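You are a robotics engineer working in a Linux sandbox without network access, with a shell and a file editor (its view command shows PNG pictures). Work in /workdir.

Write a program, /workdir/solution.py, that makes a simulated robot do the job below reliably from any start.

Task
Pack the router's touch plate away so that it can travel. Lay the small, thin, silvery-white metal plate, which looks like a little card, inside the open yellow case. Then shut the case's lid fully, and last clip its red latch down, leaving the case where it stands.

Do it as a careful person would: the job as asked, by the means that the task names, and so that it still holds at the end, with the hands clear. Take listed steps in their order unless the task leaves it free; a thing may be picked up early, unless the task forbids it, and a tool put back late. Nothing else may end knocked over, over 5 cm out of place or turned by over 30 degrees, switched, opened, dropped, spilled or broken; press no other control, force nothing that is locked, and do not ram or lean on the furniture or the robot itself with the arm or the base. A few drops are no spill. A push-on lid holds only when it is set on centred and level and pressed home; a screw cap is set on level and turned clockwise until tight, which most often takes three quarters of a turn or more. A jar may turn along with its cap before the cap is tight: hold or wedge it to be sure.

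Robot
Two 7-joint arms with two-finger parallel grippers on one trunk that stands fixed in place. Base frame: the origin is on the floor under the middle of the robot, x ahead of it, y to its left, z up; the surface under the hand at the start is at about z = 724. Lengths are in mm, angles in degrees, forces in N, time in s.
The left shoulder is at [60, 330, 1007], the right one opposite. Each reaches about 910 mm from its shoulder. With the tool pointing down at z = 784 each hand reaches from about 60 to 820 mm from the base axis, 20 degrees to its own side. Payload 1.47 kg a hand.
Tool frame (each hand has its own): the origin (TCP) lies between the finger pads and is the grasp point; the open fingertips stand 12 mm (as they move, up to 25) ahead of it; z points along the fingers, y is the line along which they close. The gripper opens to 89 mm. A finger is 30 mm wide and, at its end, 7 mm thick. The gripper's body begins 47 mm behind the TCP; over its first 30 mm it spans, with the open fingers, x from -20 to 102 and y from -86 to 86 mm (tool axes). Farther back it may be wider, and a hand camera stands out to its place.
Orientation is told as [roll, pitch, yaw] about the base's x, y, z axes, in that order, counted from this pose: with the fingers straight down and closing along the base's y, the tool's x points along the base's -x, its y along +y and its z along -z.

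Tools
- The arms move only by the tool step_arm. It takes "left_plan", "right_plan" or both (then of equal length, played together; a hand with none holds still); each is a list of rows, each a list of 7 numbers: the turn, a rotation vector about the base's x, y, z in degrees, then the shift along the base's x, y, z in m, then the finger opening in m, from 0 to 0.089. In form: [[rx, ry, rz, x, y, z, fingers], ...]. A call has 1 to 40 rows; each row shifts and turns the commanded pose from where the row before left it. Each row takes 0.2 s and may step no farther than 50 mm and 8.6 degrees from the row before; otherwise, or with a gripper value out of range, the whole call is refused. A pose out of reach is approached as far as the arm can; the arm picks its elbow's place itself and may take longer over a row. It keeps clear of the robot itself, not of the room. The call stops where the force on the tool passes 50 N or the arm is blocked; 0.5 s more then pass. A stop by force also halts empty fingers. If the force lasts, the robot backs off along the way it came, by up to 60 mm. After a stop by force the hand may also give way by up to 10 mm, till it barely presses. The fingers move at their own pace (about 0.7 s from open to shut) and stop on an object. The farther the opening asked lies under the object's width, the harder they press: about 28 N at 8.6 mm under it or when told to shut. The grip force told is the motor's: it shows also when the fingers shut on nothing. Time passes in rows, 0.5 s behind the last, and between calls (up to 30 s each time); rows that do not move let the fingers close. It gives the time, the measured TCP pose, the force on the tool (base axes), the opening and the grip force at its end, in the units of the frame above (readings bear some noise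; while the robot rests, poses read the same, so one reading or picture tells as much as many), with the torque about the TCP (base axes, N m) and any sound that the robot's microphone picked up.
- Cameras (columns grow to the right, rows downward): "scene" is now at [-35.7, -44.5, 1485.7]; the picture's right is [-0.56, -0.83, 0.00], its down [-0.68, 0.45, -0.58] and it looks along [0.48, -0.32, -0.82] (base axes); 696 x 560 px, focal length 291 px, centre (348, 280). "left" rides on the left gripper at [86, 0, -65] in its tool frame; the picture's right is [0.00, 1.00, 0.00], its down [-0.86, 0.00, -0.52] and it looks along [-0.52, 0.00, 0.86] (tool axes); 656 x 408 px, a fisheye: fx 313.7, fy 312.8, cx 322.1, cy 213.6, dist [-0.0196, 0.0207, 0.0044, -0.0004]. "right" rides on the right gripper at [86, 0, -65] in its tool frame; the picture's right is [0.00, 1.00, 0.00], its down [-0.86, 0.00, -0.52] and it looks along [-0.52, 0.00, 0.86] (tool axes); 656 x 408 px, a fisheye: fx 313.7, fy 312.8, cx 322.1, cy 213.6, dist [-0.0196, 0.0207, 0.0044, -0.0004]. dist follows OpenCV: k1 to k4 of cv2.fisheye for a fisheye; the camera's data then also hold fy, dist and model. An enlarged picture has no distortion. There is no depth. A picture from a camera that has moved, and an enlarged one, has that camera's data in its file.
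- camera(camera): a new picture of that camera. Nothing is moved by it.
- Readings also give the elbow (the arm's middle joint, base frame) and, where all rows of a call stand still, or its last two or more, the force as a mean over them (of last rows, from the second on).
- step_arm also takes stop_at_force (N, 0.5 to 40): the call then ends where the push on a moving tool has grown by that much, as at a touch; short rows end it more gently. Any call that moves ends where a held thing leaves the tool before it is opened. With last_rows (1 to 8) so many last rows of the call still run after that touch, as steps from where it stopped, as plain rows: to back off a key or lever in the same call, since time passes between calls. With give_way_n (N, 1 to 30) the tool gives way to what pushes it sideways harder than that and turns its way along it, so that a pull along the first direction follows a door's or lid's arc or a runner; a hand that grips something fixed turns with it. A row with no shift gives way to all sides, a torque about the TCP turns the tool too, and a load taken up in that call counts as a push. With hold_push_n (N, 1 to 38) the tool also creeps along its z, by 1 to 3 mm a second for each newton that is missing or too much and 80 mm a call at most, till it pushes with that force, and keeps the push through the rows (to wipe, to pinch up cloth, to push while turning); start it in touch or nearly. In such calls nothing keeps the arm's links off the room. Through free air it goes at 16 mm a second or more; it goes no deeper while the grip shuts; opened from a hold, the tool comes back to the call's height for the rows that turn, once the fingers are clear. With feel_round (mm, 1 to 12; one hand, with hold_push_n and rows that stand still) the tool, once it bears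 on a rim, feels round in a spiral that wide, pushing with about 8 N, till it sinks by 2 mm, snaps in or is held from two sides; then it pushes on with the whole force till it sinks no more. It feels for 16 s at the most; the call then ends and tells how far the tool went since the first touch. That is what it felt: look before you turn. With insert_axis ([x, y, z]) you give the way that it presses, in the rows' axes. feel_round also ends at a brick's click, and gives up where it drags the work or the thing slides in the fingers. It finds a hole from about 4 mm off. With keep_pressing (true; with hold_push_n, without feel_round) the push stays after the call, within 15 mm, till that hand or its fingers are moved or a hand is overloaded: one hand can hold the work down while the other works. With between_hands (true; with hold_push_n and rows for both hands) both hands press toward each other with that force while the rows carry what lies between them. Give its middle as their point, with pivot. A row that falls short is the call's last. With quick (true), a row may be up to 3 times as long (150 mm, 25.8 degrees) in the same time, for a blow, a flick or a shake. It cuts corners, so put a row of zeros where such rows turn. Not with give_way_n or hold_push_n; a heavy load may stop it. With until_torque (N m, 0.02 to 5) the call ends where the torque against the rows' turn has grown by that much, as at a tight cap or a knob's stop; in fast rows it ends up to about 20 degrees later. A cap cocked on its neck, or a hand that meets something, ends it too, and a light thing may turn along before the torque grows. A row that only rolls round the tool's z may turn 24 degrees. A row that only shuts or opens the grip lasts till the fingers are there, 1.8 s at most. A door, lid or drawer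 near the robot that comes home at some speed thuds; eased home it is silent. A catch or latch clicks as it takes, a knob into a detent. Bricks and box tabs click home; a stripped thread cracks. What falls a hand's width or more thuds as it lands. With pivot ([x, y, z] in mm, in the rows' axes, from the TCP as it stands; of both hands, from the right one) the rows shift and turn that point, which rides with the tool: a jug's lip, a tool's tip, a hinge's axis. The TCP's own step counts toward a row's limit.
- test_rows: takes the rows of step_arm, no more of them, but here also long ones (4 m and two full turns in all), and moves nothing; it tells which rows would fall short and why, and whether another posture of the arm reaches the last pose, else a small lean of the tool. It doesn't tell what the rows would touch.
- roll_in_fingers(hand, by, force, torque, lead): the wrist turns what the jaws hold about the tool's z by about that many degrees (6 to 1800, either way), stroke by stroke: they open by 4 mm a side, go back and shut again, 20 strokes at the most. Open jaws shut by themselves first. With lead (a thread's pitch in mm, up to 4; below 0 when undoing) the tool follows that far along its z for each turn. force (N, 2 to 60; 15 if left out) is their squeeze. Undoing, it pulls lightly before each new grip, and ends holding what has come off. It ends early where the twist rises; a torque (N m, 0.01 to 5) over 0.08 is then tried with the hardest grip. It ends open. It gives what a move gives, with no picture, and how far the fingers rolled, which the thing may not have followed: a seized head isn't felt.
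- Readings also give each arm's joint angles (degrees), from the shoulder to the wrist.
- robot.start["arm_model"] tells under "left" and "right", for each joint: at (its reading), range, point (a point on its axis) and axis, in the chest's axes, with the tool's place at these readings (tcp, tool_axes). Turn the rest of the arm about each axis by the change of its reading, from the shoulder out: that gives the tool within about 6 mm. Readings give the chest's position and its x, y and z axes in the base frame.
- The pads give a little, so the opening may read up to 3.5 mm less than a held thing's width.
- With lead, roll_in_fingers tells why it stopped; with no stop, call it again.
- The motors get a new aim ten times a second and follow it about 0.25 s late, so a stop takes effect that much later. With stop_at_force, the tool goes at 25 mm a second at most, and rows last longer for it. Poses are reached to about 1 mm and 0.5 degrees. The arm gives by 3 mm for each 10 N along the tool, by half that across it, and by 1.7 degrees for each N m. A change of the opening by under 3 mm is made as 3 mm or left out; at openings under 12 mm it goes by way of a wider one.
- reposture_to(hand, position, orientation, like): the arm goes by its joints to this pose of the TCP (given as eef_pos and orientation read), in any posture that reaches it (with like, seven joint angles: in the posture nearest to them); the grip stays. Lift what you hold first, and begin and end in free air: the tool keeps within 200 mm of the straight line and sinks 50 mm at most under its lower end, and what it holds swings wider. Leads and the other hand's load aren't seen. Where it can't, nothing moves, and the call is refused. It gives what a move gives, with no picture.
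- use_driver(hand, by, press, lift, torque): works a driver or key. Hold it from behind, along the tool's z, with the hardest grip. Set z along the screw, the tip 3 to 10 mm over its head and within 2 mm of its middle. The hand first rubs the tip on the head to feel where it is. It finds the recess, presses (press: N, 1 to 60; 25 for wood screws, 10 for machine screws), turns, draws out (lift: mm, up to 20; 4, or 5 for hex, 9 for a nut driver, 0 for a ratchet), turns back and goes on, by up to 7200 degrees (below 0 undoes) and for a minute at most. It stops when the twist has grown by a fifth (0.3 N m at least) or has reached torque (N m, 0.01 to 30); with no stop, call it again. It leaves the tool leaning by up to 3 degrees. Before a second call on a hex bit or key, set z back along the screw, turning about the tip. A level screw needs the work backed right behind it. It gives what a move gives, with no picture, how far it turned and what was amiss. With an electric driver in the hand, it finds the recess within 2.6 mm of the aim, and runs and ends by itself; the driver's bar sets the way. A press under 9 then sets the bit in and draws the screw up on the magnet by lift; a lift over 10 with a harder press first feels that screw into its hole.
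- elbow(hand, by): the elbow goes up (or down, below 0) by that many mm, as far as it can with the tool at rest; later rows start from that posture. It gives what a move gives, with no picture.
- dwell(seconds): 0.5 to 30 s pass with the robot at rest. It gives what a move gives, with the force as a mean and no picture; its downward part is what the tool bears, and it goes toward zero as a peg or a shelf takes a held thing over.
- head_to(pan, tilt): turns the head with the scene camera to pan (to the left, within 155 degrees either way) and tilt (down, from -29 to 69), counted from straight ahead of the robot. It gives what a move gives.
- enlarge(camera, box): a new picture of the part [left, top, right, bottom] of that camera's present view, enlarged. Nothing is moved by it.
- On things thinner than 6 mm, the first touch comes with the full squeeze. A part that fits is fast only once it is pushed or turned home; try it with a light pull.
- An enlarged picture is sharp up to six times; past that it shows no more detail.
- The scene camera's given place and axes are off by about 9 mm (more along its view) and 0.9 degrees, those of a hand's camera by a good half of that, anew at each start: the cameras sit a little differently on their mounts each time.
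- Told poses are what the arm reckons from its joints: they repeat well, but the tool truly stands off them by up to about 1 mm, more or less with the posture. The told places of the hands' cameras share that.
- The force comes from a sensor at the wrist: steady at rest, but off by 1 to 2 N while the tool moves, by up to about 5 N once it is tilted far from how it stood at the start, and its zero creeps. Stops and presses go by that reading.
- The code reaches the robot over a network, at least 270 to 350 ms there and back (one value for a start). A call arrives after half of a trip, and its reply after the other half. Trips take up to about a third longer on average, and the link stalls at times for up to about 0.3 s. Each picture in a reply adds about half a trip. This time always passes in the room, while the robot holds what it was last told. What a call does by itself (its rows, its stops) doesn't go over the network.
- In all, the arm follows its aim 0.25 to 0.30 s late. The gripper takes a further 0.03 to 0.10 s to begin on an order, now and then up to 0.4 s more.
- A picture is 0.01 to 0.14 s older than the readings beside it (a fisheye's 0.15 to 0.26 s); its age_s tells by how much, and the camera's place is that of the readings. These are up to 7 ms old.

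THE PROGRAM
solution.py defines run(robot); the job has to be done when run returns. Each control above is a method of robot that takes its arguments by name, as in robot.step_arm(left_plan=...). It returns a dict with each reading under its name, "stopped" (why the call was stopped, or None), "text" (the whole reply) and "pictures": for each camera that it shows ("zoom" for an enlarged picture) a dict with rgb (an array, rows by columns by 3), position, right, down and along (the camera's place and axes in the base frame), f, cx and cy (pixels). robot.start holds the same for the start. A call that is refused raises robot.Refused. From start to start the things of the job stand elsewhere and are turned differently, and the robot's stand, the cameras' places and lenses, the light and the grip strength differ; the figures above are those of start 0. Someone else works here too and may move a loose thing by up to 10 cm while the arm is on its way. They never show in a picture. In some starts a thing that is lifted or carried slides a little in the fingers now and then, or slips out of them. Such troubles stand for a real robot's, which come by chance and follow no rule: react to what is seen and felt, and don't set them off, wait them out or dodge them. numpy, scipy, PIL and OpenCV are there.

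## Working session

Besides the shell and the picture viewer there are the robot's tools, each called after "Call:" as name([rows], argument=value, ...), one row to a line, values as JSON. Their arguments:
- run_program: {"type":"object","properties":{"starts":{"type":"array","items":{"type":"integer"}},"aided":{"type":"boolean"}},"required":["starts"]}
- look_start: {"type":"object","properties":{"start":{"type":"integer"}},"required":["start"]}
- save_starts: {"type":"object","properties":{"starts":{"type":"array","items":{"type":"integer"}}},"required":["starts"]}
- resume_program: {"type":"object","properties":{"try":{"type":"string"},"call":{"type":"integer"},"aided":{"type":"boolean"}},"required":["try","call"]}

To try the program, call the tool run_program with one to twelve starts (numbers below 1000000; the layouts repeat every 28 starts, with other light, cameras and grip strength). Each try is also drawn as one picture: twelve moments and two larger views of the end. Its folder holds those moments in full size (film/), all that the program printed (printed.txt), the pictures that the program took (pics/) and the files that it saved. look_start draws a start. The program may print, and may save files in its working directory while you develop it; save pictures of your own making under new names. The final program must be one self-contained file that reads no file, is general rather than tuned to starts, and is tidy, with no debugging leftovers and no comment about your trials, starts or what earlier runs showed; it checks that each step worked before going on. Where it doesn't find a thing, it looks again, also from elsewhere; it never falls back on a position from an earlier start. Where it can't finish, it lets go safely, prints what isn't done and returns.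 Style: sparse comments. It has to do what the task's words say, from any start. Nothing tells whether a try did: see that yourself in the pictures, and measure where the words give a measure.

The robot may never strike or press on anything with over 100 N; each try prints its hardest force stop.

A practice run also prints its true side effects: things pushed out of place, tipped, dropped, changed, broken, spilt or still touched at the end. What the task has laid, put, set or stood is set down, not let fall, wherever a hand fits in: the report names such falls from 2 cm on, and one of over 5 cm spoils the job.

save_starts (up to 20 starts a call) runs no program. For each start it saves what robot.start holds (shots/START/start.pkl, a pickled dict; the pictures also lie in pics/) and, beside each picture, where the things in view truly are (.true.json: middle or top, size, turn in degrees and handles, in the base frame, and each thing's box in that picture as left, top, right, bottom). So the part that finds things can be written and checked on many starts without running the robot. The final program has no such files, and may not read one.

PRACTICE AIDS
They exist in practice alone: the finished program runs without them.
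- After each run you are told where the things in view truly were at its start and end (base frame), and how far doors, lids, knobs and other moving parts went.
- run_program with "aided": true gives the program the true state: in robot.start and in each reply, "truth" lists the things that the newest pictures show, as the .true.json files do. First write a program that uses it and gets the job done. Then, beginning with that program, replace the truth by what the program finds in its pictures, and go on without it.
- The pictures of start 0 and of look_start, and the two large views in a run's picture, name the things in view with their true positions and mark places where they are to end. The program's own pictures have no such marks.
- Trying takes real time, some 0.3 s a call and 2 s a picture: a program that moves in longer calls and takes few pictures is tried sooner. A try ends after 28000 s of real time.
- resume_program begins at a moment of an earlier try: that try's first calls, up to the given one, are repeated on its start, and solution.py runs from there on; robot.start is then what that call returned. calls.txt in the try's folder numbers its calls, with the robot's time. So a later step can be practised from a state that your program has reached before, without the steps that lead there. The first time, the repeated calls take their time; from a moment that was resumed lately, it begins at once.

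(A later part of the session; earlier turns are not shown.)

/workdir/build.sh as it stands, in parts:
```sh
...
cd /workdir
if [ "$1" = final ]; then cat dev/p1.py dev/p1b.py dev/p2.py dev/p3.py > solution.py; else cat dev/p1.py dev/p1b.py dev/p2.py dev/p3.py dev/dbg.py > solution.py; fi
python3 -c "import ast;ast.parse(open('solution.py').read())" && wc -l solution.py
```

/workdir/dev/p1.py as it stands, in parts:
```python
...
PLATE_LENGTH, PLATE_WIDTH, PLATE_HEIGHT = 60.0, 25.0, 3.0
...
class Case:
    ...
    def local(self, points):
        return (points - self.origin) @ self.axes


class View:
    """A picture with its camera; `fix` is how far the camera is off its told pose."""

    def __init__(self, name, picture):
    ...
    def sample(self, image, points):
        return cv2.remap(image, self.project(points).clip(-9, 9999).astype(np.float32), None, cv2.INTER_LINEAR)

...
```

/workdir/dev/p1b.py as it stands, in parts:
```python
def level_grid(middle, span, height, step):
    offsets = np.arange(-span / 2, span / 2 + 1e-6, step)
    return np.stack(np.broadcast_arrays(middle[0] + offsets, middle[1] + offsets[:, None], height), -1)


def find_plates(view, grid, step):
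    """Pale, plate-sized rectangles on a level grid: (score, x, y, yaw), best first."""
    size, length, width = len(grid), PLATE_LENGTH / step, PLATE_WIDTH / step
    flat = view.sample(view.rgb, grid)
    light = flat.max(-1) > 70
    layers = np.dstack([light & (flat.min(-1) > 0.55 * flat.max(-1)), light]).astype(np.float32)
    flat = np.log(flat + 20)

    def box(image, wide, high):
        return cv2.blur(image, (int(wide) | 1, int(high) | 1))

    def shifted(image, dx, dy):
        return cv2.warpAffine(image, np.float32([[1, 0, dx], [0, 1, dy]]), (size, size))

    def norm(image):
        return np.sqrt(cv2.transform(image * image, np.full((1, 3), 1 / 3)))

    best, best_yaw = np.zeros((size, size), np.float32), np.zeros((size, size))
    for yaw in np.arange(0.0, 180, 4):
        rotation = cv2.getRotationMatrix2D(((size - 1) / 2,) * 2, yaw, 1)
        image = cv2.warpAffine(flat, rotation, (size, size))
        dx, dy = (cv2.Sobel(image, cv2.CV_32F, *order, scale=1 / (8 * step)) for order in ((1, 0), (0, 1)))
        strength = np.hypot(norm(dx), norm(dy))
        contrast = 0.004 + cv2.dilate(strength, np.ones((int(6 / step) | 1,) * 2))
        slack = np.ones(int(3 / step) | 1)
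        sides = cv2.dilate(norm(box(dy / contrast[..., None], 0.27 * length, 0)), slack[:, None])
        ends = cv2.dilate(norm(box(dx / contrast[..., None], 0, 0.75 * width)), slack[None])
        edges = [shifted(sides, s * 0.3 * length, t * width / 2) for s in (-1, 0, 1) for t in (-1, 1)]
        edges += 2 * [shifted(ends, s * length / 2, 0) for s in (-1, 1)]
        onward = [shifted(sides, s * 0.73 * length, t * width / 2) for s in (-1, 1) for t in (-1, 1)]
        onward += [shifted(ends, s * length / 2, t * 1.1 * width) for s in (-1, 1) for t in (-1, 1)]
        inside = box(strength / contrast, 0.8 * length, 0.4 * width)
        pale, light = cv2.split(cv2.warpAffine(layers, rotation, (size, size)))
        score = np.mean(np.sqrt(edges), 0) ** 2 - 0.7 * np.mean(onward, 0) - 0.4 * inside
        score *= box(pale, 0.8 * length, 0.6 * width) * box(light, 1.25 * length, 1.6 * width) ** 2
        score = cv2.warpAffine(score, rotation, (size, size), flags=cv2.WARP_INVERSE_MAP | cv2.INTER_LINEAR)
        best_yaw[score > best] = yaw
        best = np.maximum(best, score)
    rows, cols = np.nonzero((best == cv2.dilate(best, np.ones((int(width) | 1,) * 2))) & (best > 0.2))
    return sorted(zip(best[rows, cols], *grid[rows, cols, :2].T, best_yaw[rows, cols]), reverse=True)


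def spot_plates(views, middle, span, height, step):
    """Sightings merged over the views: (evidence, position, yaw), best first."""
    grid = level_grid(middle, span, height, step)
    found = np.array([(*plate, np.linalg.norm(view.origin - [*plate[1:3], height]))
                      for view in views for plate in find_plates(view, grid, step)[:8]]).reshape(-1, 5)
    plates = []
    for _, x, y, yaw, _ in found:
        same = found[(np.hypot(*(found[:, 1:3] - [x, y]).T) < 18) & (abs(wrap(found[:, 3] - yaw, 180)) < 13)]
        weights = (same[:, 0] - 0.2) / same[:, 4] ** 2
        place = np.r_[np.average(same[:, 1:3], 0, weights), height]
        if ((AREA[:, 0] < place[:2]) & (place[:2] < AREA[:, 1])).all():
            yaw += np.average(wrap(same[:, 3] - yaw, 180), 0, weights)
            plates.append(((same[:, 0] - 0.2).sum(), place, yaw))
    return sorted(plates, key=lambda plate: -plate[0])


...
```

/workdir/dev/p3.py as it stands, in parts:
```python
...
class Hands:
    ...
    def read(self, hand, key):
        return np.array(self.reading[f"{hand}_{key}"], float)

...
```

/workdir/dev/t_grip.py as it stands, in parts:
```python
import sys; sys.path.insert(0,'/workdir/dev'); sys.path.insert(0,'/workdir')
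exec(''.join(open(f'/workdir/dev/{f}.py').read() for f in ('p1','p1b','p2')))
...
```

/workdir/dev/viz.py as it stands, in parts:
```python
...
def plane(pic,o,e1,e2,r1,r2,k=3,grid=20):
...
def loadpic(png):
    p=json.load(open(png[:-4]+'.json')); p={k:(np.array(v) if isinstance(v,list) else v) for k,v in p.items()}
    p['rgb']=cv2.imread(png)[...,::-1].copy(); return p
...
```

```bash
cd /workdir; sed -n 1,75p runs/019_start1/printed.txt | cut -c1-250; echo; sed -n 1,42p runs/019_start2/printed.txt | cut -c1-250
```

```text
 LOOK True [398.5  -5.8 302.2 105.5 724.2] sd [2.4 2.2 0.3 0.4] sup [ 74. 106. 193.] err [-0.5 -2.8  0.2  0.5] 4.5s
   t=8 repo l p=[215.7, 485.4, 1073.7] F=[-0.1, -0.1, 0.2] w=88.8 J=[-46, -51, 0, 139, 0, 92, 74]   | case [399.0, -3.0, 728.0] -58.0 tilt 0 lid 105.0 latch 80.0 plate [322.0, -146.0, 725.0] -107.0 0
   t=9 step l p=[215.6, 485.5, 1073.8] F=[-0.1, -0.1, 0.2] w=88.8 J=[-46, -51, 0, 139, 0, 92, 74]   
   t=14 repo r p=[215.1, -485.7, 1073.8] F=[0.2, 0.0, 0.1] w=88.8 J=[-46, -51, 0, 139, 0, 92, 74]   
   t=16 step r p=[215.3, -485.7, 1073.9] F=[0.2, 0.0, 0.2] w=88.8 J=[-46, -51, 0, 139, 0, 92, 74]   
 LOOK True [398.   -4.5 302.3 105.4 724.3] sd [1.4 1.3 0.3 0.4] sup [78. 67. 93.] err [-1.  -1.5  0.3  0.4] 7.4s
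 PLATES [(0.77, [320.5, -149.3], 72), (0.13, [679.0, 510.0], 176), (0.07, [679.0, 448.0], 0)] ([322.0, -146.0, 725.0], -107.0)
 PLANS 4 [(16.0, 'r', (0,)), (16.4, 'l', (0,)), (18.1, 'r', (180,))]
   t=39 repo r p=[240.1, -204.4, 1074.2] F=[0.2, 0.0, -0.1] w=88.8 J=[31, -51, 2, 139, 2, 92, 140]   
   t=43 step r p=[320.7, -149.4, 857.2] F=[0.2, 0.0, 0.1] w=43.5 J=[29, -20, 6, 156, 3, 43, 140]   
 TOOK right (0,) J [35, -20, 0, 157, 0, 43, 142]
 LOOK True [397.2  -4.7 302.4 105.3 724.5] sd [0.9 0.8 0.2 0.4] sup [79. 67. 71.] err [-1.8 -1.7  0.4  0.3] 1.8s
 PLATES [(1.07, [321.8, -146.5], 72), (0.04, [338.5, -285.8], 84), (0.02, [449.5, -218.3], 72)] ([322.0, -146.0, 725.0], -107.0)
   t=51 step r p=[322.1, -146.9, 794.1] F=[0.3, 0.0, 0.2] w=43.5 J=[28, -8, 7, 159, 2, 29, 141]   
 LOOK True [397.1  -4.7 302.4 105.2 724.5] sd [1.  0.8 0.2 0.4] sup [78. 67. 43.] err [-1.9 -1.7  0.4  0.2] 1.9s
 PLATES [(0.52, [320.3, -146.5], 72), (0.06, [435.8, -182.5], 44), (0.04, [326.3, -211.0], 116)] ([322.0, -146.0, 725.0], -107.0)
   t=58 step r p=[320.3, -146.2, 762.9] F=[0.1, -0.2, 0.2] w=43.5 J=[27, -1, 8, 160, 0, 22, 144]   
   t=59 step r p=[320.3, -146.4, 755.9] F=[0.1, 0.0, 0.1] w=43.5 J=[27, 0, 8, 160, 0, 19, 143]   
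   t=62 step r p=[320.1, -146.3, 748.2] F=[0.1, 0.0, 0.4] w=43.5 J=[27, 2, 8, 160, -1, 18, 144] STOP stopped in row  the force on the tool changed by as much as   
   t=65 step r p=[320.6, -146.5, 749.4] F=[0.0, -0.3, 3.1] w=24.8 J=[27, 2, 8, 160, -1, 18, 144]   | case [399.0, -3.0, 728.0] -58.0 tilt 0 lid 105.0 latch 80.0 plate [320.0, -145.0, 726.0] -108.0 0
   t=68 step r p=[320.0, -146.6, 833.2] F=[-0.2, -0.2, 0.1] w=14.4 J=[28, -16, 8, 158, 4, 38, 141] STOP stopped in row  the held thing left the tool; the commanded   | case [399.0, -3.0, 728.0] -58.0 tilt 0 lid 105.0 latch 80.0 plate [315.0, -144.0, 
   t=69 step r p=[319.9, -146.7, 833.0] F=[0.0, 0.0, 0.0] w=36.4 J=[28, -16, 8, 158, 4, 38, 141]   
stow_plate: the right hand was stopped: stopped in row 9 (right hand): the held thing left the tool; the commanded pose is now the measured one
   t=71 step r p=[319.7, -146.3, 903.4] F=[0.2, 0.1, 0.1] w=36.4 J=[27, -26, 8, 152, 4, 53, 140]   
   t=74 step r p=[239.0, -203.5, 1073.5] F=[0.1, 0.0, -0.1] w=36.4 J=[28, -52, 4, 140, 3, 92, 139]   
   t=76 repo r p=[215.4, -485.8, 1074.0] F=[0.2, -0.3, -0.1] w=36.4 J=[-45, -51, 0, 139, 0, 92, 75]   
   t=78 step r p=[215.4, -485.6, 1074.0] F=[0.3, -0.3, 0.0] w=88.8 J=[-45, -51, 0, 139, 0, 92, 75]   
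 LOOK True [397.2  -4.7 302.4 105.2 724.5] sd [1.  0.8 0.2 0.4] sup [81. 67. 93.] err [-1.8 -1.7  0.4  0.2] 1.6s
 PLATES [(0.8, [312.7, -146.3], 60), (0.14, [681.0, 510.0], 0), (0.07, [679.0, 448.0], 0)] ([315.0, -144.0, 725.0], -122.0)
 PLANS 4 [(16.7, 'l', (0,)), (16.7, 'r', (0,)), (18.3, 'r', (180,))]
   t=98 repo l p=[162.6, 135.2, 1074.4] F=[0.1, 0.0, 0.2] w=88.8 J=[61, -51, 0, 139, 0, 92, -59]   
   t=103 step l p=[312.5, -146.3, 857.5] F=[-0.1, 0.0, 0.3] w=44.4 J=[61, 20, 2, 110, -1, 50, -57]   
 TOOK left (0,) J [62, 20, 0, 110, 0, 50, -58]
 LOOK True [396.6  -5.  302.4 105.1 724.5] sd [0.7 0.8 0.2 0.4] sup [79. 55. 43.] err [-2.4 -2.   0.4  0.1] 1.9s
 PLATES [(1.15, [312.7, -146.3], 56), (0.01, [426.7, -141.8], 168), (0.01, [432.7, -258.8], 24)] ([315.0, -144.0, 725.0], -122.0)
   t=111 step l p=[312.8, -146.0, 793.8] F=[0.0, -0.1, 0.3] w=44.4 J=[60, 27, 2, 112, -2, 42, -60]   
 LOOK True [396.4  -4.9 302.4 105.  724.4] sd [0.7 0.8 0.3 0.4] sup [59. 38. 42.] err [-2.6 -1.9  0.4  0. ] 2.7s
 PLATES [(0.64, [312.7, -146.3], 60), (0.02, [357.7, -117.8], 164), (0.02, [393.7, -266.3], 40)] ([315.0, -144.0, 725.0], -122.0)
   t=119 step l p=[312.9, -146.3, 763.0] F=[-0.1, 0.0, 0.1] w=44.4 J=[60, 30, 2, 112, -2, 38, -57]   
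   t=120 step l p=[312.3, -145.9, 755.2] F=[-0.3, 0.0, -0.3] w=44.4 J=[60, 31, 2, 112, -2, 36, -57]   
   t=123 step l p=[312.7, -146.4, 747.8] F=[0.1, -0.3, 0.5] w=44.4 J=[60, 32, 2, 112, -2, 36, -56] STOP stopped in row  the force on the tool changed by as much as   
   t=126 step l p=[312.7, -146.0, 749.2] F=[-0.2, 0.5, 2.6] w=24.8 J=[60, 32, 2, 112, -2, 36, -56]   | case [399.0, -3.0, 728.0] -58.0 tilt 0 lid 105.0 latch 80.0 plate [314.0, -143.0, 726.0] -120.0 0
   t=128 step l p=[312.2, -145.7, 833.6] F=[-0.1, -0.1, -0.1] w=24.8 J=[59, 22, 3, 111, -2, 47, -57]   | case [399.0, -3.0, 728.0] -58.0 tilt 0 lid 105.0 latch 80.0 plate [314.0, -143.0, 810.0] -120.0 0
 LOOK True [396.5  -4.9 302.4 105.  724.4] sd [0.8 0.8 0.3 0.4] sup [80.  0. 42.] err [-2.5 -1.9  0.4  0. ] 3.8s
   t=137 step l p=[355.8, -168.4, 833.4] F=[-0.2, -0.1, 0.1] w=24.8 J=[57, 29, 3, 100, -2, 51, -59]   | case [399.0, -3.0, 728.0] -58.0 tilt 0 lid 105.0 latch 80.0 plate [357.0, -166.0, 810.0] -120.0 0
   t=140 step l p=[408.0, -22.9, 834.1] F=[-0.4, 0.0, -0.1] w=24.8 J=[50, 15, -4, 121, 2, 44, -44]   | case [399.0, -3.0, 728.0] -58.0 tilt 0 lid 105.0 latch 80.0 plate [408.0, -20.0, 811.0] -88.0 0
 LOOK True [396.8  -4.4 302.3 105.  724.3] sd [0.6 0.6 0.1 0.4] sup [ 70. 204.  79.] err [-2.2 -1.4  0.3 -0. ] 2.3s
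   t=148 step l p=[407.7, -23.6, 761.2] F=[0.0, 0.2, -0.1] w=24.8 J=[51, 24, -5, 123, 4, 33, -45]   | case [399.0, -3.0, 728.0] -58.0 tilt 0 lid 105.0 latch 80.0 plate [408.0, -21.0, 737.0] -88.0 0
   t=151 step l p=[408.2, -23.5, 753.0] F=[0.2, -0.2, 0.6] w=24.8 J=[51, 26, -5, 123, 4, 32, -45] STOP stopped in row  the force on the tool changed by as much as   | case [399.0, -3.0, 728.0] -58.0 tilt 0 lid 105.0 latch 80.0 plate [408.0, -21.0, 72
   t=152 step l p=[408.1, -23.5, 752.9] F=[0.1, 0.0, 0.2] w=36.0 J=[51, 26, -5, 123, 4, 32, -45]   
   t=155 step l p=[407.9, -23.2, 883.2] F=[0.0, -0.3, 0.4] w=36.0 J=[50, 10, -5, 119, 1, 51, -43]   
 LOOK True [396.9  -3.8 302.2 104.8 724.3] sd [0.5 0.6 0.1 0.4] sup [ 76. 240.  92.] err [-2.1 -0.8  0.2 -0.2] 2.2s
 PLATES [(0.85, [406.1, -19.0], 92)] ([408.0, -21.0, 729.0], -88.0)
   t=162 step l p=[407.8, -23.3, 952.9] F=[0.1, -0.2, -0.1] w=36.0 J=[50, 6, -5, 112, 0, 62, -42]   
   t=166 step l p=[214.2, 172.9, 1073.8] F=[0.1, -0.1, 0.0] w=36.0 J=[50, -51, -3, 139, -2, 92, -39]   
   t=169 repo l p=[215.9, 485.8, 1074.1] F=[0.0, 0.0, 0.1] w=36.0 J=[-45, -51, 0, 139, 0, 92, 75]   
   t=171 step l p=[216.0, 485.5, 1074.1] F=[0.1, -0.1, 0.2] w=88.8 J=[-45, -51, 0, 139, 0, 92, 75]   
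 LOOK True [396.8  -3.8 302.3 104.8 724.3] sd [0.5 0.6 0.2 0.4] sup [80. 68. 94.] err [-2.2 -0.8  0.3 -0.2] 2.3s
 PLANS 17 [(7.5, 'l', (1, 270, 15)), (7.6, 'l', (1, 90, 15)), (7.9, 'l', (1, 270, 30))]
   t=178 repo l p=[250.5, 219.6, 1074.2] F=[0.0, 0.1, 0.2] w=88.8 J=[28, -51, 1, 139, 1, 92, 59]   
   t=180 step l p=[364.3, 154.1, 994.1] F=[-0.3, 0.2, 0.2] w=62.9 J=[31, -27, -11, 140, 17, 65, 44]   
 TOOK left (1, 270, 15) J [20, -26, -2, 140, 22, 66, 39]
 LOOK True [397.5  -3.5 302.3 104.5 723.9] sd [0.3 0.4 0.2 0.2] sup [ 79. 196.  81.] err [-1.5 -0.5  0.3 -0.5] 2.9s
   t=189 step l p=[360.1, 130.8, 927.5] F=[-0.3, 0.2, 0.2] w=62.9 J=[33, -21, -10, 147, 22, 52, 41]   
   t=193 step l p=[360.4, 131.7, 931.1] F=[-0.9, 0.4, 0.2] w=35.6 J=[35, -22, -12, 147, 20, 53, 42]   | case [399.0, -3.0, 728.0] -58.0 tilt 0 lid 105.0 latch 80.0 plate [408.0, -21.0, 730.0] -88.0 0
   t=197 step l p=[405.1, 58.5, 940.2] F=[0.4, 1.0, 7.3] w=35.6 J=[38, 13, -4, 104, 8, 85, 66]   | case [400.0, -7.0, 728.0] -57.0 tilt 0 lid 74.2 latch 80.0 plate [409.0, -25.0, 729.0] -88.0 0
   t=200 step l p=[405.2, 58.4, 940.1] F=[-0.2, -0.4, -0.4] w=62.9 J=[38, 13, -4, 104, 8, 85, 66]   
   t=202 step l p=[430.2, 52.2, 1001.0] F=[-0.1, -0.7, -0.3] w=62.9 J=[37, 16, -4, 89, 8, 96, 67]   
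   t=205 step l p=[236.3, 198.3, 1073.5] F=[0.2, 0.0, 0.1] w=62.9 J=[37, -51, 0, 139, 0, 92, 72]   
   t=207 repo l p=[215.7, 485.9, 1073.6] F=[0.5, -0.3, 0.4] w=62.9 J=[-45, -51, 0, 139, 0, 92, 75]   
   t=209 step l p=[215.9, 485.9, 1073.5] F=[0.1, -0.1, 0.3] w=88.8 J=[-45, -51, 0, 139, 0, 92, 75]   
 LOOK True [397.6  -7.9 302.5  74.2 723.9] sd [0.8 1.  0.7 0.9] sup [62. 65. 89.] err [-2.4 -0.9 -0.5  0. ] 2.4s
 LOOK True [397.7  -7.9 302.5  74.2 723.9] sd [0.6 0.8 0.5 0.7] sup [62. 65. 88.] err [-2.3 -0.9 -0.5  0. ] 1.6s
 PLANS 45 [(10.0, 'r', (180, 40, 0)), (10.0, 'r', (0, 40, 0)), (10.2, 'r', (180, 40, -12))]
   t=220 repo r p=[167.5, -137.8, 1074.1] F=[0.1, -0.1, 0.2] w=88.8 J=[57, -51, 2, 139, 2, 92, 116]   

 LOOK True [312.1  41.1 122.5 105.  723.6] sd [2.5 2.3 0.3 0.5] sup [ 76. 170. 128.] err [ 1.1 -0.9  0.5 -0. ] 3.1s
   t=7 repo l p=[215.6, 485.8, 1074.4] F=[0.2, 0.1, 0.0] w=88.8 J=[-45, -51, 0, 139, 0, 92, 75]   | case [311.0, 42.0, 728.0] 122.0 tilt 0 lid 105.0 latch 80.0 plate [355.0, 206.0, 725.0] 63.0 0
   t=9 step l p=[215.6, 485.6, 1074.4] F=[0.1, 0.0, 0.2] w=88.8 J=[-45, -51, 0, 139, 0, 92, 75]   
   t=14 repo r p=[214.9, -485.3, 1074.3] F=[-0.2, -0.1, 0.1] w=88.8 J=[-45, -51, 0, 139, 0, 92, 75]   
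   t=16 step r p=[215.1, -485.3, 1074.3] F=[0.0, -0.2, 0.0] w=88.8 J=[-45, -51, 0, 139, 0, 92, 75]   
 LOOK True [311.5  40.4 122.1 105.  723.7] sd [1.3 1.5 0.3 0.5] sup [ 80. 100.  58.] err [ 0.5 -1.6  0.1 -0. ] 4.6s
 PLATES [(0.63, [357.0, 203.1], 62), (0.11, [687.0, 454.0], 176), (0.11, [687.0, 390.0], 0)] ([355.0, 206.0, 725.0], 63.0)
 PLANS 3 [(15.7, 'l', (180,)), (16.4, 'r', (180,)), (18.7, 'l', (0,))]
   t=38 repo l p=[262.0, 243.3, 1073.8] F=[0.1, -0.1, -0.1] w=88.8 J=[23, -52, 0, 139, 0, 92, 85]   
   t=41 step l p=[357.7, 203.4, 857.2] F=[0.2, -0.1, 0.0] w=43.5 J=[22, -18, 1, 155, 1, 43, 85]   
 TOOK left (180,) J [23, -19, 0, 156, 0, 43, 85]
 LOOK True [310.4  42.4 122.  105.  723.8] sd [0.7 0.6 0.2 0.4] sup [ 82. 101.  58.] err [-0.6  0.4 -0.   0. ] 1.7s
 PLATES [(0.6, [351.6, 203.3], 60), (0.18, [483.0, 68.1], 84), (0.06, [508.5, 63.6], 92)] ([355.0, 206.0, 725.0], 63.0)
   t=50 step l p=[351.8, 203.2, 792.6] F=[0.1, 0.1, 0.2] w=43.5 J=[22, -8, 2, 160, 0, 28, 83]   
 LOOK True [310.3  42.3 122.  105.  723.7] sd [0.8 0.7 0.2 0.4] sup [83. 54. 57.] err [-0.7  0.3  0.   0. ] 2.7s
 PLATES [(0.23, [357.6, 204.8], 68), (0.21, [480.6, 68.3], 84), (0.1, [485.1, 245.3], 140)] ([355.0, 206.0, 725.0], 63.0)
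   t=58 step l p=[357.6, 204.6, 762.3] F=[0.1, -0.2, 0.2] w=43.5 J=[21, 0, 2, 159, 0, 22, 91]   
   t=60 step l p=[357.4, 205.1, 754.0] F=[0.1, 0.1, -0.1] w=43.5 J=[21, 2, 2, 159, -1, 19, 92]   
   t=63 step l p=[358.1, 204.5, 747.7] F=[-0.1, -0.1, 0.4] w=43.5 J=[21, 3, 2, 159, -1, 18, 92] STOP stopped in row  the force on the tool changed by as much as   
   t=66 step l p=[357.6, 205.1, 749.1] F=[0.3, -0.5, 1.4] w=24.8 J=[21, 3, 2, 159, 0, 18, 91]   | case [311.0, 42.0, 728.0] 122.0 tilt 0 lid 105.0 latch 80.0 plate [358.0, 205.0, 726.0] 68.0 0
   t=68 step l p=[356.9, 205.3, 833.6] F=[0.2, -0.1, -0.3] w=24.8 J=[21, -15, 2, 157, 1, 38, 90]   | case [311.0, 42.0, 728.0] 122.0 tilt 0 lid 105.0 latch 80.0 plate [357.0, 205.0, 810.0] 68.0 0
 LOOK True [310.3  42.4 122.  105.  723.7] sd [0.8 0.7 0.2 0.5] sup [84. 25. 59.] err [-0.7  0.4  0.   0. ] 1.6s
   t=75 step l p=[352.6, 205.2, 832.9] F=[0.2, -0.1, -0.1] w=24.8 J=[21, -16, 2, 158, 1, 38, 90]   | case [311.0, 42.0, 728.0] 122.0 tilt 0 lid 105.0 latch 80.0 plate [353.0, 205.0, 809.0] 68.0 0
   t=77 step l p=[323.3, 101.7, 834.2] F=[0.1, 0.2, 0.0] w=12.8 J=[31, -10, 11, 152, 2, 38, 84] STOP stopped in row the held thing left the tool; the commanded p  | case [311.0, 42.0, 728.0] 122.0 tilt 0 lid 105.0 latch 80.0 plate [364.0, 93.0, 737.0
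   t=79 step l p=[323.1, 101.6, 834.2] F=[0.1, -0.1, 0.1] w=36.0 J=[31, -10, 11, 152, 2, 38, 84]   | case [311.0, 42.0, 728.0] 122.0 tilt 0 lid 105.0 latch 80.0 plate [368.0, 96.0, 725.0] 117.0 0
stow_plate: the left hand was stopped: stopped in row 7 (left hand): the held thing left the tool; the commanded pose is now the measured one
   t=81 step l p=[323.0, 100.9, 904.4] F=[0.0, 0.1, 0.2] w=36.0 J=[31, -19, 10, 147, 4, 52, 83]   
   t=84 step l p=[225.8, 186.3, 1073.0] F=[0.3, 0.0, -0.3] w=36.0 J=[32, -52, 5, 140, 4, 92, 80]   
   t=87 repo l p=[215.4, 485.6, 1074.1] F=[0.1, -0.3, 0.2] w=36.0 J=[-45, -51, 0, 139, 0, 92, 75]   
   t=88 step l p=[215.7, 485.4, 1074.1] F=[0.1, -0.1, 0.3] w=88.3 J=[-45, -51, 0, 139, 0, 92, 75]   
 LOOK True [310.4  42.4 122.  105.  723.7] sd [0.8 0.7 0.2 0.5] sup [84. 97. 58.] err [-0.6  0.4  0.   0. ] 2.0s
 PLATES [(0.12, [685.0, 454.0], 176), (0.11, [367.0, 96.0], 120), (0.05, [685.0, 392.0], 168)] ([368.0, 96.0, 725.0], 117.0)
   t=102 head   
   t=105 repo l p=[253.5, 224.9, 1074.4] F=[0.2, -0.1, 0.1] w=88.3 J=[27, -51, 1, 139, 1, 92, 28]   
   t=107 step l p=[430.3, 130.0, 1073.1] F=[0.0, 0.0, 0.4] w=88.3 J=[26, -11, 2, 111, 0, 80, 28]   
 LOOK True [310.6  42.2 122.  104.8 723.9] sd [0.5 0.4 0.2 0.3] sup [ 77. 189.  58.] err [-0.4  0.2  0.  -0.2] 1.8s
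   t=112 step l p=[429.9, 130.2, 1072.8] F=[-0.1, 0.0, 0.1] w=88.3 J=[26, -11, 2, 112, 0, 80, 28]   
   t=115 step l p=[254.4, 225.6, 1073.7] F=[-0.1, -0.1, 0.1] w=88.3 J=[26, -51, 1, 139, 1, 92, 27]   
   t=117 repo l p=[215.4, 486.0, 1074.0] F=[0.3, -0.1, 0.0] w=88.3 J=[-45, -51, 0, 139, 0, 92, 75]   
   t=118 step l p=[215.7, 485.6, 1073.9] F=[0.0, -0.1, -0.1] w=88.3 J=[-45, -51, 0, 139, 0, 92, 75]   
 PLATES [(0.06, [549.0, 58.0], 100), (0.05, [739.0, -114.0], 104), (0.05, [567.0, 152.0], 164)] ([368.0, 96.0, 725.0], 117.0)
   t=129 head   
```

View /workdir/runs/019_start2/film.png

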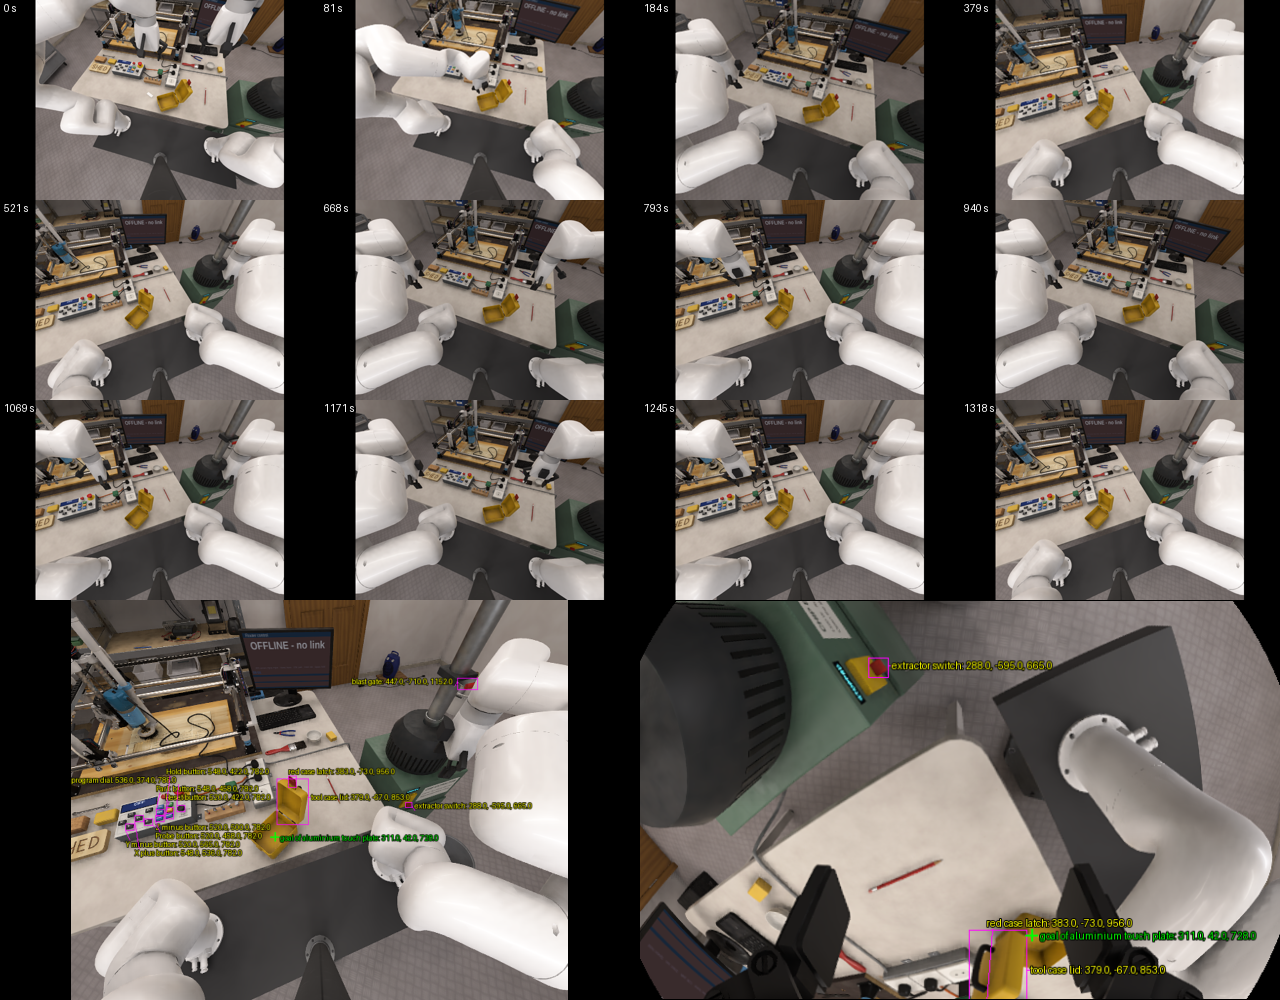

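```bash
cd /workdir; cat dev/viz.py; ls runs/019_start2/pics | wc -l; ls runs/019_start2/pics | head -50; grep PLATES runs/019_start2/printed.txt | sed -n 4,12p | cut -c1-150
```

```text
import numpy as np, cv2, pickle, json
from scipy.spatial.transform import Rotation as Rot
def project(pic,P):
    d=np.asarray(P,float)-pic['position']
    x,y,z=d@np.array(pic['right']),d@np.array(pic['down']),d@np.array(pic['along'])
    if pic.get('model')=='fisheye':
        r=np.hypot(x,y); th=np.arctan2(r,z); k=pic['dist']; t2=th*th
        s=th*(1+t2*(k[0]+t2*(k[1]+t2*(k[2]+t2*k[3]))))/np.maximum(r,1e-9)
        return np.stack([pic['cx']+pic['f']*x*s,pic['cy']+pic['fy']*y*s],-1)
    z=np.maximum(z,1e-6)
    return np.stack([pic['cx']+pic['f']*x/z,pic['cy']+pic['f']*y/z],-1)
def plane(pic,o,e1,e2,r1,r2,k=3,grid=20):
    a=np.arange(r1[0],r1[1],1/k); b=np.arange(r2[1],r2[0],-1/k)
    P=o+a[None,:,None]*e1+b[:,None,None]*e2
    uv=project(pic,P).astype(np.float32)
    im=cv2.remap(pic['rgb'][...,::-1].copy(),uv[...,0],uv[...,1],cv2.INTER_CUBIC)
    if grid:
        ov=im.copy()
        for x in range(int(np.ceil(r1[0]/grid))*grid,r1[1],grid):
            c=int((x-r1[0])*k); cv2.line(ov,(c,0),(c,im.shape[0]),(255,255,0),1); cv2.putText(im,str(x),(c+1,12),0,0.4,(255,0,0),1);cv2.putText(ov,str(x),(c+1,12),0,0.4,(255,0,0),1)
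        for y in range(int(np.ceil(r2[0]/grid))*grid,r2[1],grid):
            c=int((r2[1]-y)*k); cv2.line(ov,(0,c),(im.shape[1],c),(255,255,0),1); cv2.putText(im,str(y),(1,c-1),0,0.4,(255,0,0),1);cv2.putText(ov,str(y),(1,c-1),0,0.4,(255,0,0),1)
        im=cv2.addWeighted(im,0.65,ov,0.35,0)
    return im
def loadpic(png):
    p=json.load(open(png[:-4]+'.json')); p={k:(np.array(v) if isinstance(v,list) else v) for k,v in p.items()}
    p['rgb']=cv2.imread(png)[...,::-1].copy(); return p
def frame(C,yaw):
    u=np.array([np.cos(np.radians(yaw)),np.sin(np.radians(yaw)),0]); return np.array(C,float),u,np.cross([0,0,1],u),np.array([0,0,1.])
def shot(s):
    st=pickle.load(open(f'/workdir/shots/{s}/start.pkl','rb')); th={}
    for c in ['scene','left','right']:
        for t in json.load(open(f'/workdir/shots/{s}/pics/000_{c}.true.json'))['things']: th[t['name']]=t
    return st,th
336
000_left.json
000_left.png
000_right.json
000_right.png
000_scene.json
000_scene.png
007_scene.json
007_scene.png
008_left.json
008_left.png
009_right.json
009_right.png
014_scene.json
014_scene.png
015_left.json
015_left.png
016_right.json
016_right.png
019_scene.json
019_scene.png
020_left.json
020_left.png
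021_right.json
021_right.png
029_scene.json
029_scene.png
030_left.json
030_left.png
031_right.json
031_right.png
043_scene.json
043_scene.png
044_left.json
044_left.png
045_right.json
045_right.png
050_scene.json
050_scene.png
051_left.json
051_left.png
052_right.json
052_right.png
062_scene.json
062_scene.png
063_left.json
063_left.png
064_right.json
064_right.png
074_scene.json
074_scene.png
 PLATES [(0.12, [685.0, 454.0], 176), (0.11, [367.0, 96.0], 120), (0.05, [685.0, 392.0], 168)] ([368.0, 96.0, 725.0], 117.0)
 PLATES [(0.06, [549.0, 58.0], 100), (0.05, [739.0, -114.0], 104), (0.05, [567.0, 152.0], 164)] ([368.0, 96.0, 725.0], 117.0)
 PLATES [(0.18, [367.0, 95.0], 116), (0.08, [683.0, 454.0], 176), (0.07, [683.0, 392.0], 0)] ([368.0, 96.0, 725.0], 117.0)
 PLATES [(0.17, [367.0, 96.0], 120), (0.1, [627.0, 140.0], 116), (0.06, [567.0, 152.0], 164)] ([368.0, 96.0, 725.0], 117.0)
 PLATES [(0.12, [683.0, 454.0], 176), (0.11, [367.0, 96.0], 120), (0.09, [683.0, 390.0], 0)] ([368.0, 96.0, 725.0], 117.0)
 PLATES [(0.08, [267.0, -428.0], 4), (0.06, [537.0, 66.0], 172), (0.05, [565.0, 152.0], 164)] ([368.0, 96.0, 725.0], 117.0)
 PLATES [(0.11, [683.0, 454.0], 176), (0.08, [369.0, 94.0], 116), (0.07, [599.0, 530.0], 88)] ([368.0, 96.0, 725.0], 117.0)
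 PLATES [(0.13, [683.0, 452.0], 176), (0.09, [369.0, 94.0], 116), (0.07, [567.0, 152.0], 164)] ([368.0, 96.0, 725.0], 117.0)
 PLATES [(0.07, [567.0, 152.0], 164), (0.06, [529.0, 78.0], 172), (0.04, [739.0, -118.0], 100)] ([368.0, 96.0, 725.0], 117.0)
```

```bash
cd /workdir; cat > dev/v1.py <<'EOF'
import sys,glob; sys.path.insert(0,'/workdir/dev')
from viz import *
d,x,y=sys.argv[1],float(sys.argv[2]),float(sys.argv[3]); a,b=int(sys.argv[4]),int(sys.argv[5]); z=float(sys.argv[6]) if len(sys.argv)>6 else 727
ims=[]
for f in sorted(glob.glob(d+'/pics/*.png')):
    n=int(f.split('/')[-1][:3])
    if a<=n<=b:
        p=loadpic(f); im=plane(p,np.array([x,y,z]),np.array([0,-1,0.]),np.array([1,0,0.]),(-100,100),(-100,100),1.3,0)
        if im.max()>0:
            cv2.putText(im,f.split('/')[-1][:-4]+' '+str(np.round(p['position']).astype(int)),(2,12),0,0.38,(255,0,0),1); ims.append(im)
ims=ims[:30]
while len(ims)%6: ims.append(0*ims[0])
cv2.imwrite('tmp/a.png',np.vstack([np.hstack(ims[i:i+6]) for i in range(0,len(ims),6)]))
EOF
python3 dev/v1.py runs/019_start2 368 96 10 125
```

```text
(no output)
```

View /workdir/tmp/a.png

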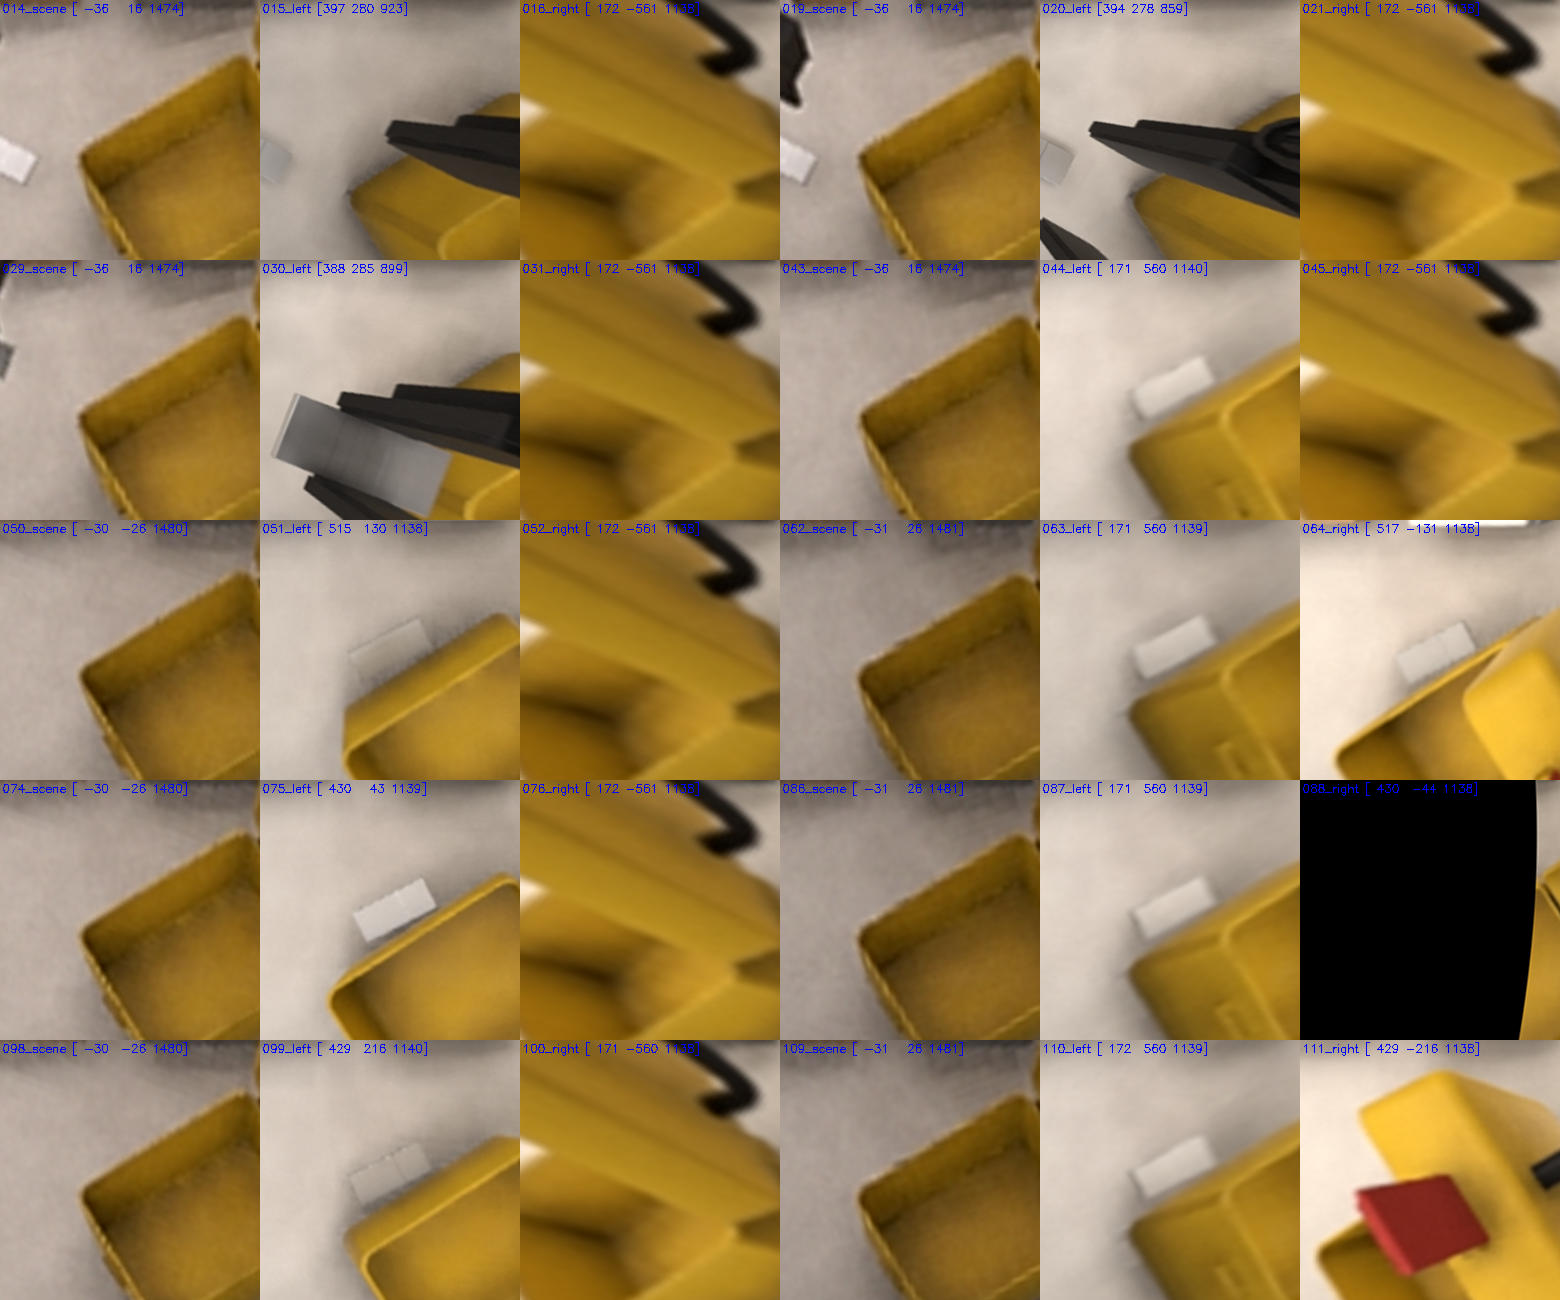

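```bash
cd /workdir; python3 - <<'EOF'
s=open('dev/p1.py').read()
s=s.replace('''        return (points - self.origin) @ self.axes

''','''        return (points - self.origin) @ self.axes

    def contains(self, points):
        return (abs(self.local(points)[..., :2]) < [72, 57]).all(-1)

''',1)
open('dev/p1.py','w').write(s)
s=open('dev/p1b.py').read()
s=s.replace('def find_plates(view, grid, step):','def find_plates(view, grid, step, case):')
s=s.replace('''    layers = np.dstack([light & (flat.min(-1) > 0.55 * flat.max(-1)), light]).astype(np.float32)
''','''    hidden = cv2.dilate(view.sample(view.yellow, grid), np.ones((int(10 / step) | 1,) * 2)) * ~case.contains(grid)
    layers = np.dstack([light & (flat.min(-1) > 0.55 * flat.max(-1)), light, hidden]).astype(np.float32)
''')
s=s.replace('''        dx, dy = (cv2.Sobel(image, cv2.CV_32F, *order, scale=1 / (8 * step)) for order in ((1, 0), (0, 1)))
''','''        pale, light, hidden = cv2.split(cv2.warpAffine(layers, rotation, (size, size)))
        dx, dy = (cv2.Sobel(image, cv2.CV_32F, *order, scale=1 / (8 * step)) * (1 - hidden[..., None])
                  for order in ((1, 0), (0, 1)))
''')
s=s.replace('''        edges = [shifted(sides, s * 0.3 * length, t * width / 2) for s in (-1, 0, 1) for t in (-1, 1)]
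        edges += 2 * [shifted(ends, s * length / 2, 0) for s in (-1, 1)]
''','''        edges = [shifted(np.maximum(sides, hidden / 2), s * 0.3 * length, t * width / 2) for s in (-1, 0, 1) for t in (-1, 1)]
        edges += 2 * [shifted(np.maximum(ends, hidden / 2), s * length / 2, 0) for s in (-1, 1)]
''')
s=s.replace('''        pale, light = cv2.split(cv2.warpAffine(layers, rotation, (size, size)))
''','')
s=s.replace('def spot_plates(views, middle, span, height, step):','def spot_plates(views, middle, span, step, case):')
s=s.replace('''    grid = level_grid(middle, span, height, step)
    found''','''    height = case.origin[2] + PLATE_HEIGHT
    grid = level_grid(middle, span, height, step)
    found''')
s=s.replace('find_plates(view, grid, step)[:8]','find_plates(view, grid, step, case)[:8]')
open('dev/p1b.py','w').write(s)
EOF
cat > dev/t_wall.py <<'EOF'
import sys,glob,time; sys.path.insert(0,'/workdir/dev')
from viz import loadpic
exec(open('/workdir/dev/p1.py').read()+open('/workdir/dev/p1b.py').read())
d=sys.argv[1]; x,y,cx,cy,cyaw=map(float,sys.argv[2:7]); a,b=int(sys.argv[7]),int(sys.argv[8])
case=Case(cx,cy,cyaw,105)
for f in sorted(glob.glob(d+'/pics/*.png')):
    n=int(f.split('/')[-1][:3])
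    if a<=n<=b:
        v=View('x',loadpic(f)); r=find_plates(v,level_grid([x,y],400,727,1.5),1.5,case)
        print(f[-14:],v.origin.round(),[(round(float(s),2),round(px-x),round(py-y),int(w)) for s,px,py,w in r[:3]])
EOF
python3 dev/t_wall.py runs/019_start2 368 96 311 42 122 43 125; sed -n 26,44p runs/019_start2/calls.txt
```

```text
/043_scene.png [ -36.   16. 1474.] [(0.28, 152, -82, 168), (0.27, 58, -62, 108), (0.24, 154, -17, 8)]
s/044_left.png [ 171.  560. 1140.] [(0.35, 6, -4, 120), (0.3, 168, -47, 4), (0.25, 170, -71, 8)]
/045_right.png [ 172. -561. 1138.] [(0.28, 156, -44, 172), (0.26, 16, 120, 80), (0.25, 170, -11, 168)]
/050_scene.png [ -30.  -26. 1480.] [(0.39, 163, -107, 0), (0.27, 170, 19, 176), (0.26, 134, -62, 100)]
s/051_left.png [ 515.  130. 1138.] [(0.33, -143, -146, 100), (0.27, 163, -18, 176), (0.27, -126, -185, 0)]
/052_right.png [ 172. -561. 1138.] [(0.3, 168, -44, 4), (0.28, 25, 130, 52), (0.25, 169, -12, 168)]
/062_scene.png [ -31.   26. 1481.] [(0.3, 156, -82, 172), (0.28, 61, -64, 104), (0.26, 156, -16, 8)]
s/063_left.png [ 171.  560. 1139.] [(0.38, 4, -5, 116), (0.27, 169, -48, 8), (0.26, -128, -143, 156)]
/064_right.png [ 517. -131. 1138.] [(0.34, -2, -4, 120), (0.33, 154, -64, 8), (0.29, 176, -44, 84)]
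/074_scene.png [ -30.  -26. 1480.] [(0.34, 162, -108, 0), (0.28, 134, -62, 100), (0.24, 156, -18, 8)]
s/075_left.png [ 430.   43. 1139.] [(0.5, 0, 0, 116), (0.28, -146, 30, 84), (0.25, 121, -62, 96)]
/076_right.png [ 172. -561. 1138.] [(0.3, 168, -42, 4), (0.26, 24, 132, 48), (0.26, 169, -12, 168)]
/086_scene.png [ -31.   26. 1481.] [(0.32, 156, -82, 172), (0.26, 61, -62, 104), (0.26, 154, -16, 8)]
s/087_left.png [ 171.  560. 1139.] [(0.39, 2, -4, 116), (0.29, 169, -48, 8), (0.26, 170, -71, 8)]
/088_right.png [ 430.  -44. 1138.] [(0.25, -125, -182, 12), (0.24, -108, -150, 156), (0.24, -106, -137, 120)]
/098_scene.png [ -30.  -26. 1480.] [(0.33, 162, -108, 0), (0.26, 154, -18, 12), (0.25, 134, -64, 104)]
s/099_left.png [ 429.  216. 1140.] [(0.31, 0, 0, 116), (0.3, 120, -80, 96), (0.29, -146, -126, 100)]
/100_right.png [ 171. -560. 1138.] [(0.27, 169, -12, 168), (0.27, 156, -42, 176), (0.25, 24, 130, 52)]
/109_scene.png [ -31.   26. 1481.] [(0.29, 156, -82, 168), (0.29, 61, -62, 104), (0.28, 154, -16, 8)]
s/110_left.png [ 172.  560. 1139.] [(0.37, 4, -5, 116), (0.29, 170, -71, 8), (0.26, -131, -143, 156)]
/111_right.png [ 429. -216. 1138.] [(0.3, 139, -53, 172), (0.27, 118, -4, 84), (0.25, 118, -34, 100)]
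/116_scene.png [ -31.   26. 1481.] [(0.28, 62, -64, 104), (0.28, 156, -82, 172), (0.27, 160, -102, 176)]
s/117_left.png [ 172.  560. 1139.] [(0.38, 6, -5, 120), (0.28, 170, -72, 8), (0.28, 170, -48, 8)]
/118_right.png [ 172. -561. 1138.] [(0.28, 169, -12, 168), (0.28, 157, -44, 0), (0.27, 25, 130, 52)]
/123_scene.png [ -30.  -26. 1480.] [(0.35, 163, -108, 0), (0.25, 134, -64, 104), (0.24, 144, -107, 172)]
s/124_left.png [ 516.  130. 1140.] [(0.32, -143, -140, 100), (0.28, 163, -18, 172), (0.27, 148, -56, 92)]
/125_right.png [ 172. -561. 1138.] [(0.29, 169, -12, 168), (0.28, 25, 130, 52), (0.25, 152, -44, 8)]
26 73.5 s test_rows
27 74.6 s step_arm
28 77.0 s step_arm
29 78.8 s step_arm
30 80.9 s step_arm
31 83.8 s step_arm
32 86.7 s reposture_to
33 88.3 s step_arm
34 88.8 s camera
35 89.5 s camera
36 90.1 s camera
37 102.1 s head_to
38 104.6 s reposture_to
39 107.0 s step_arm
40 107.5 s camera
41 108.1 s camera
42 108.8 s camera
43 112.0 s step_arm
44 114.6 s step_arm
```

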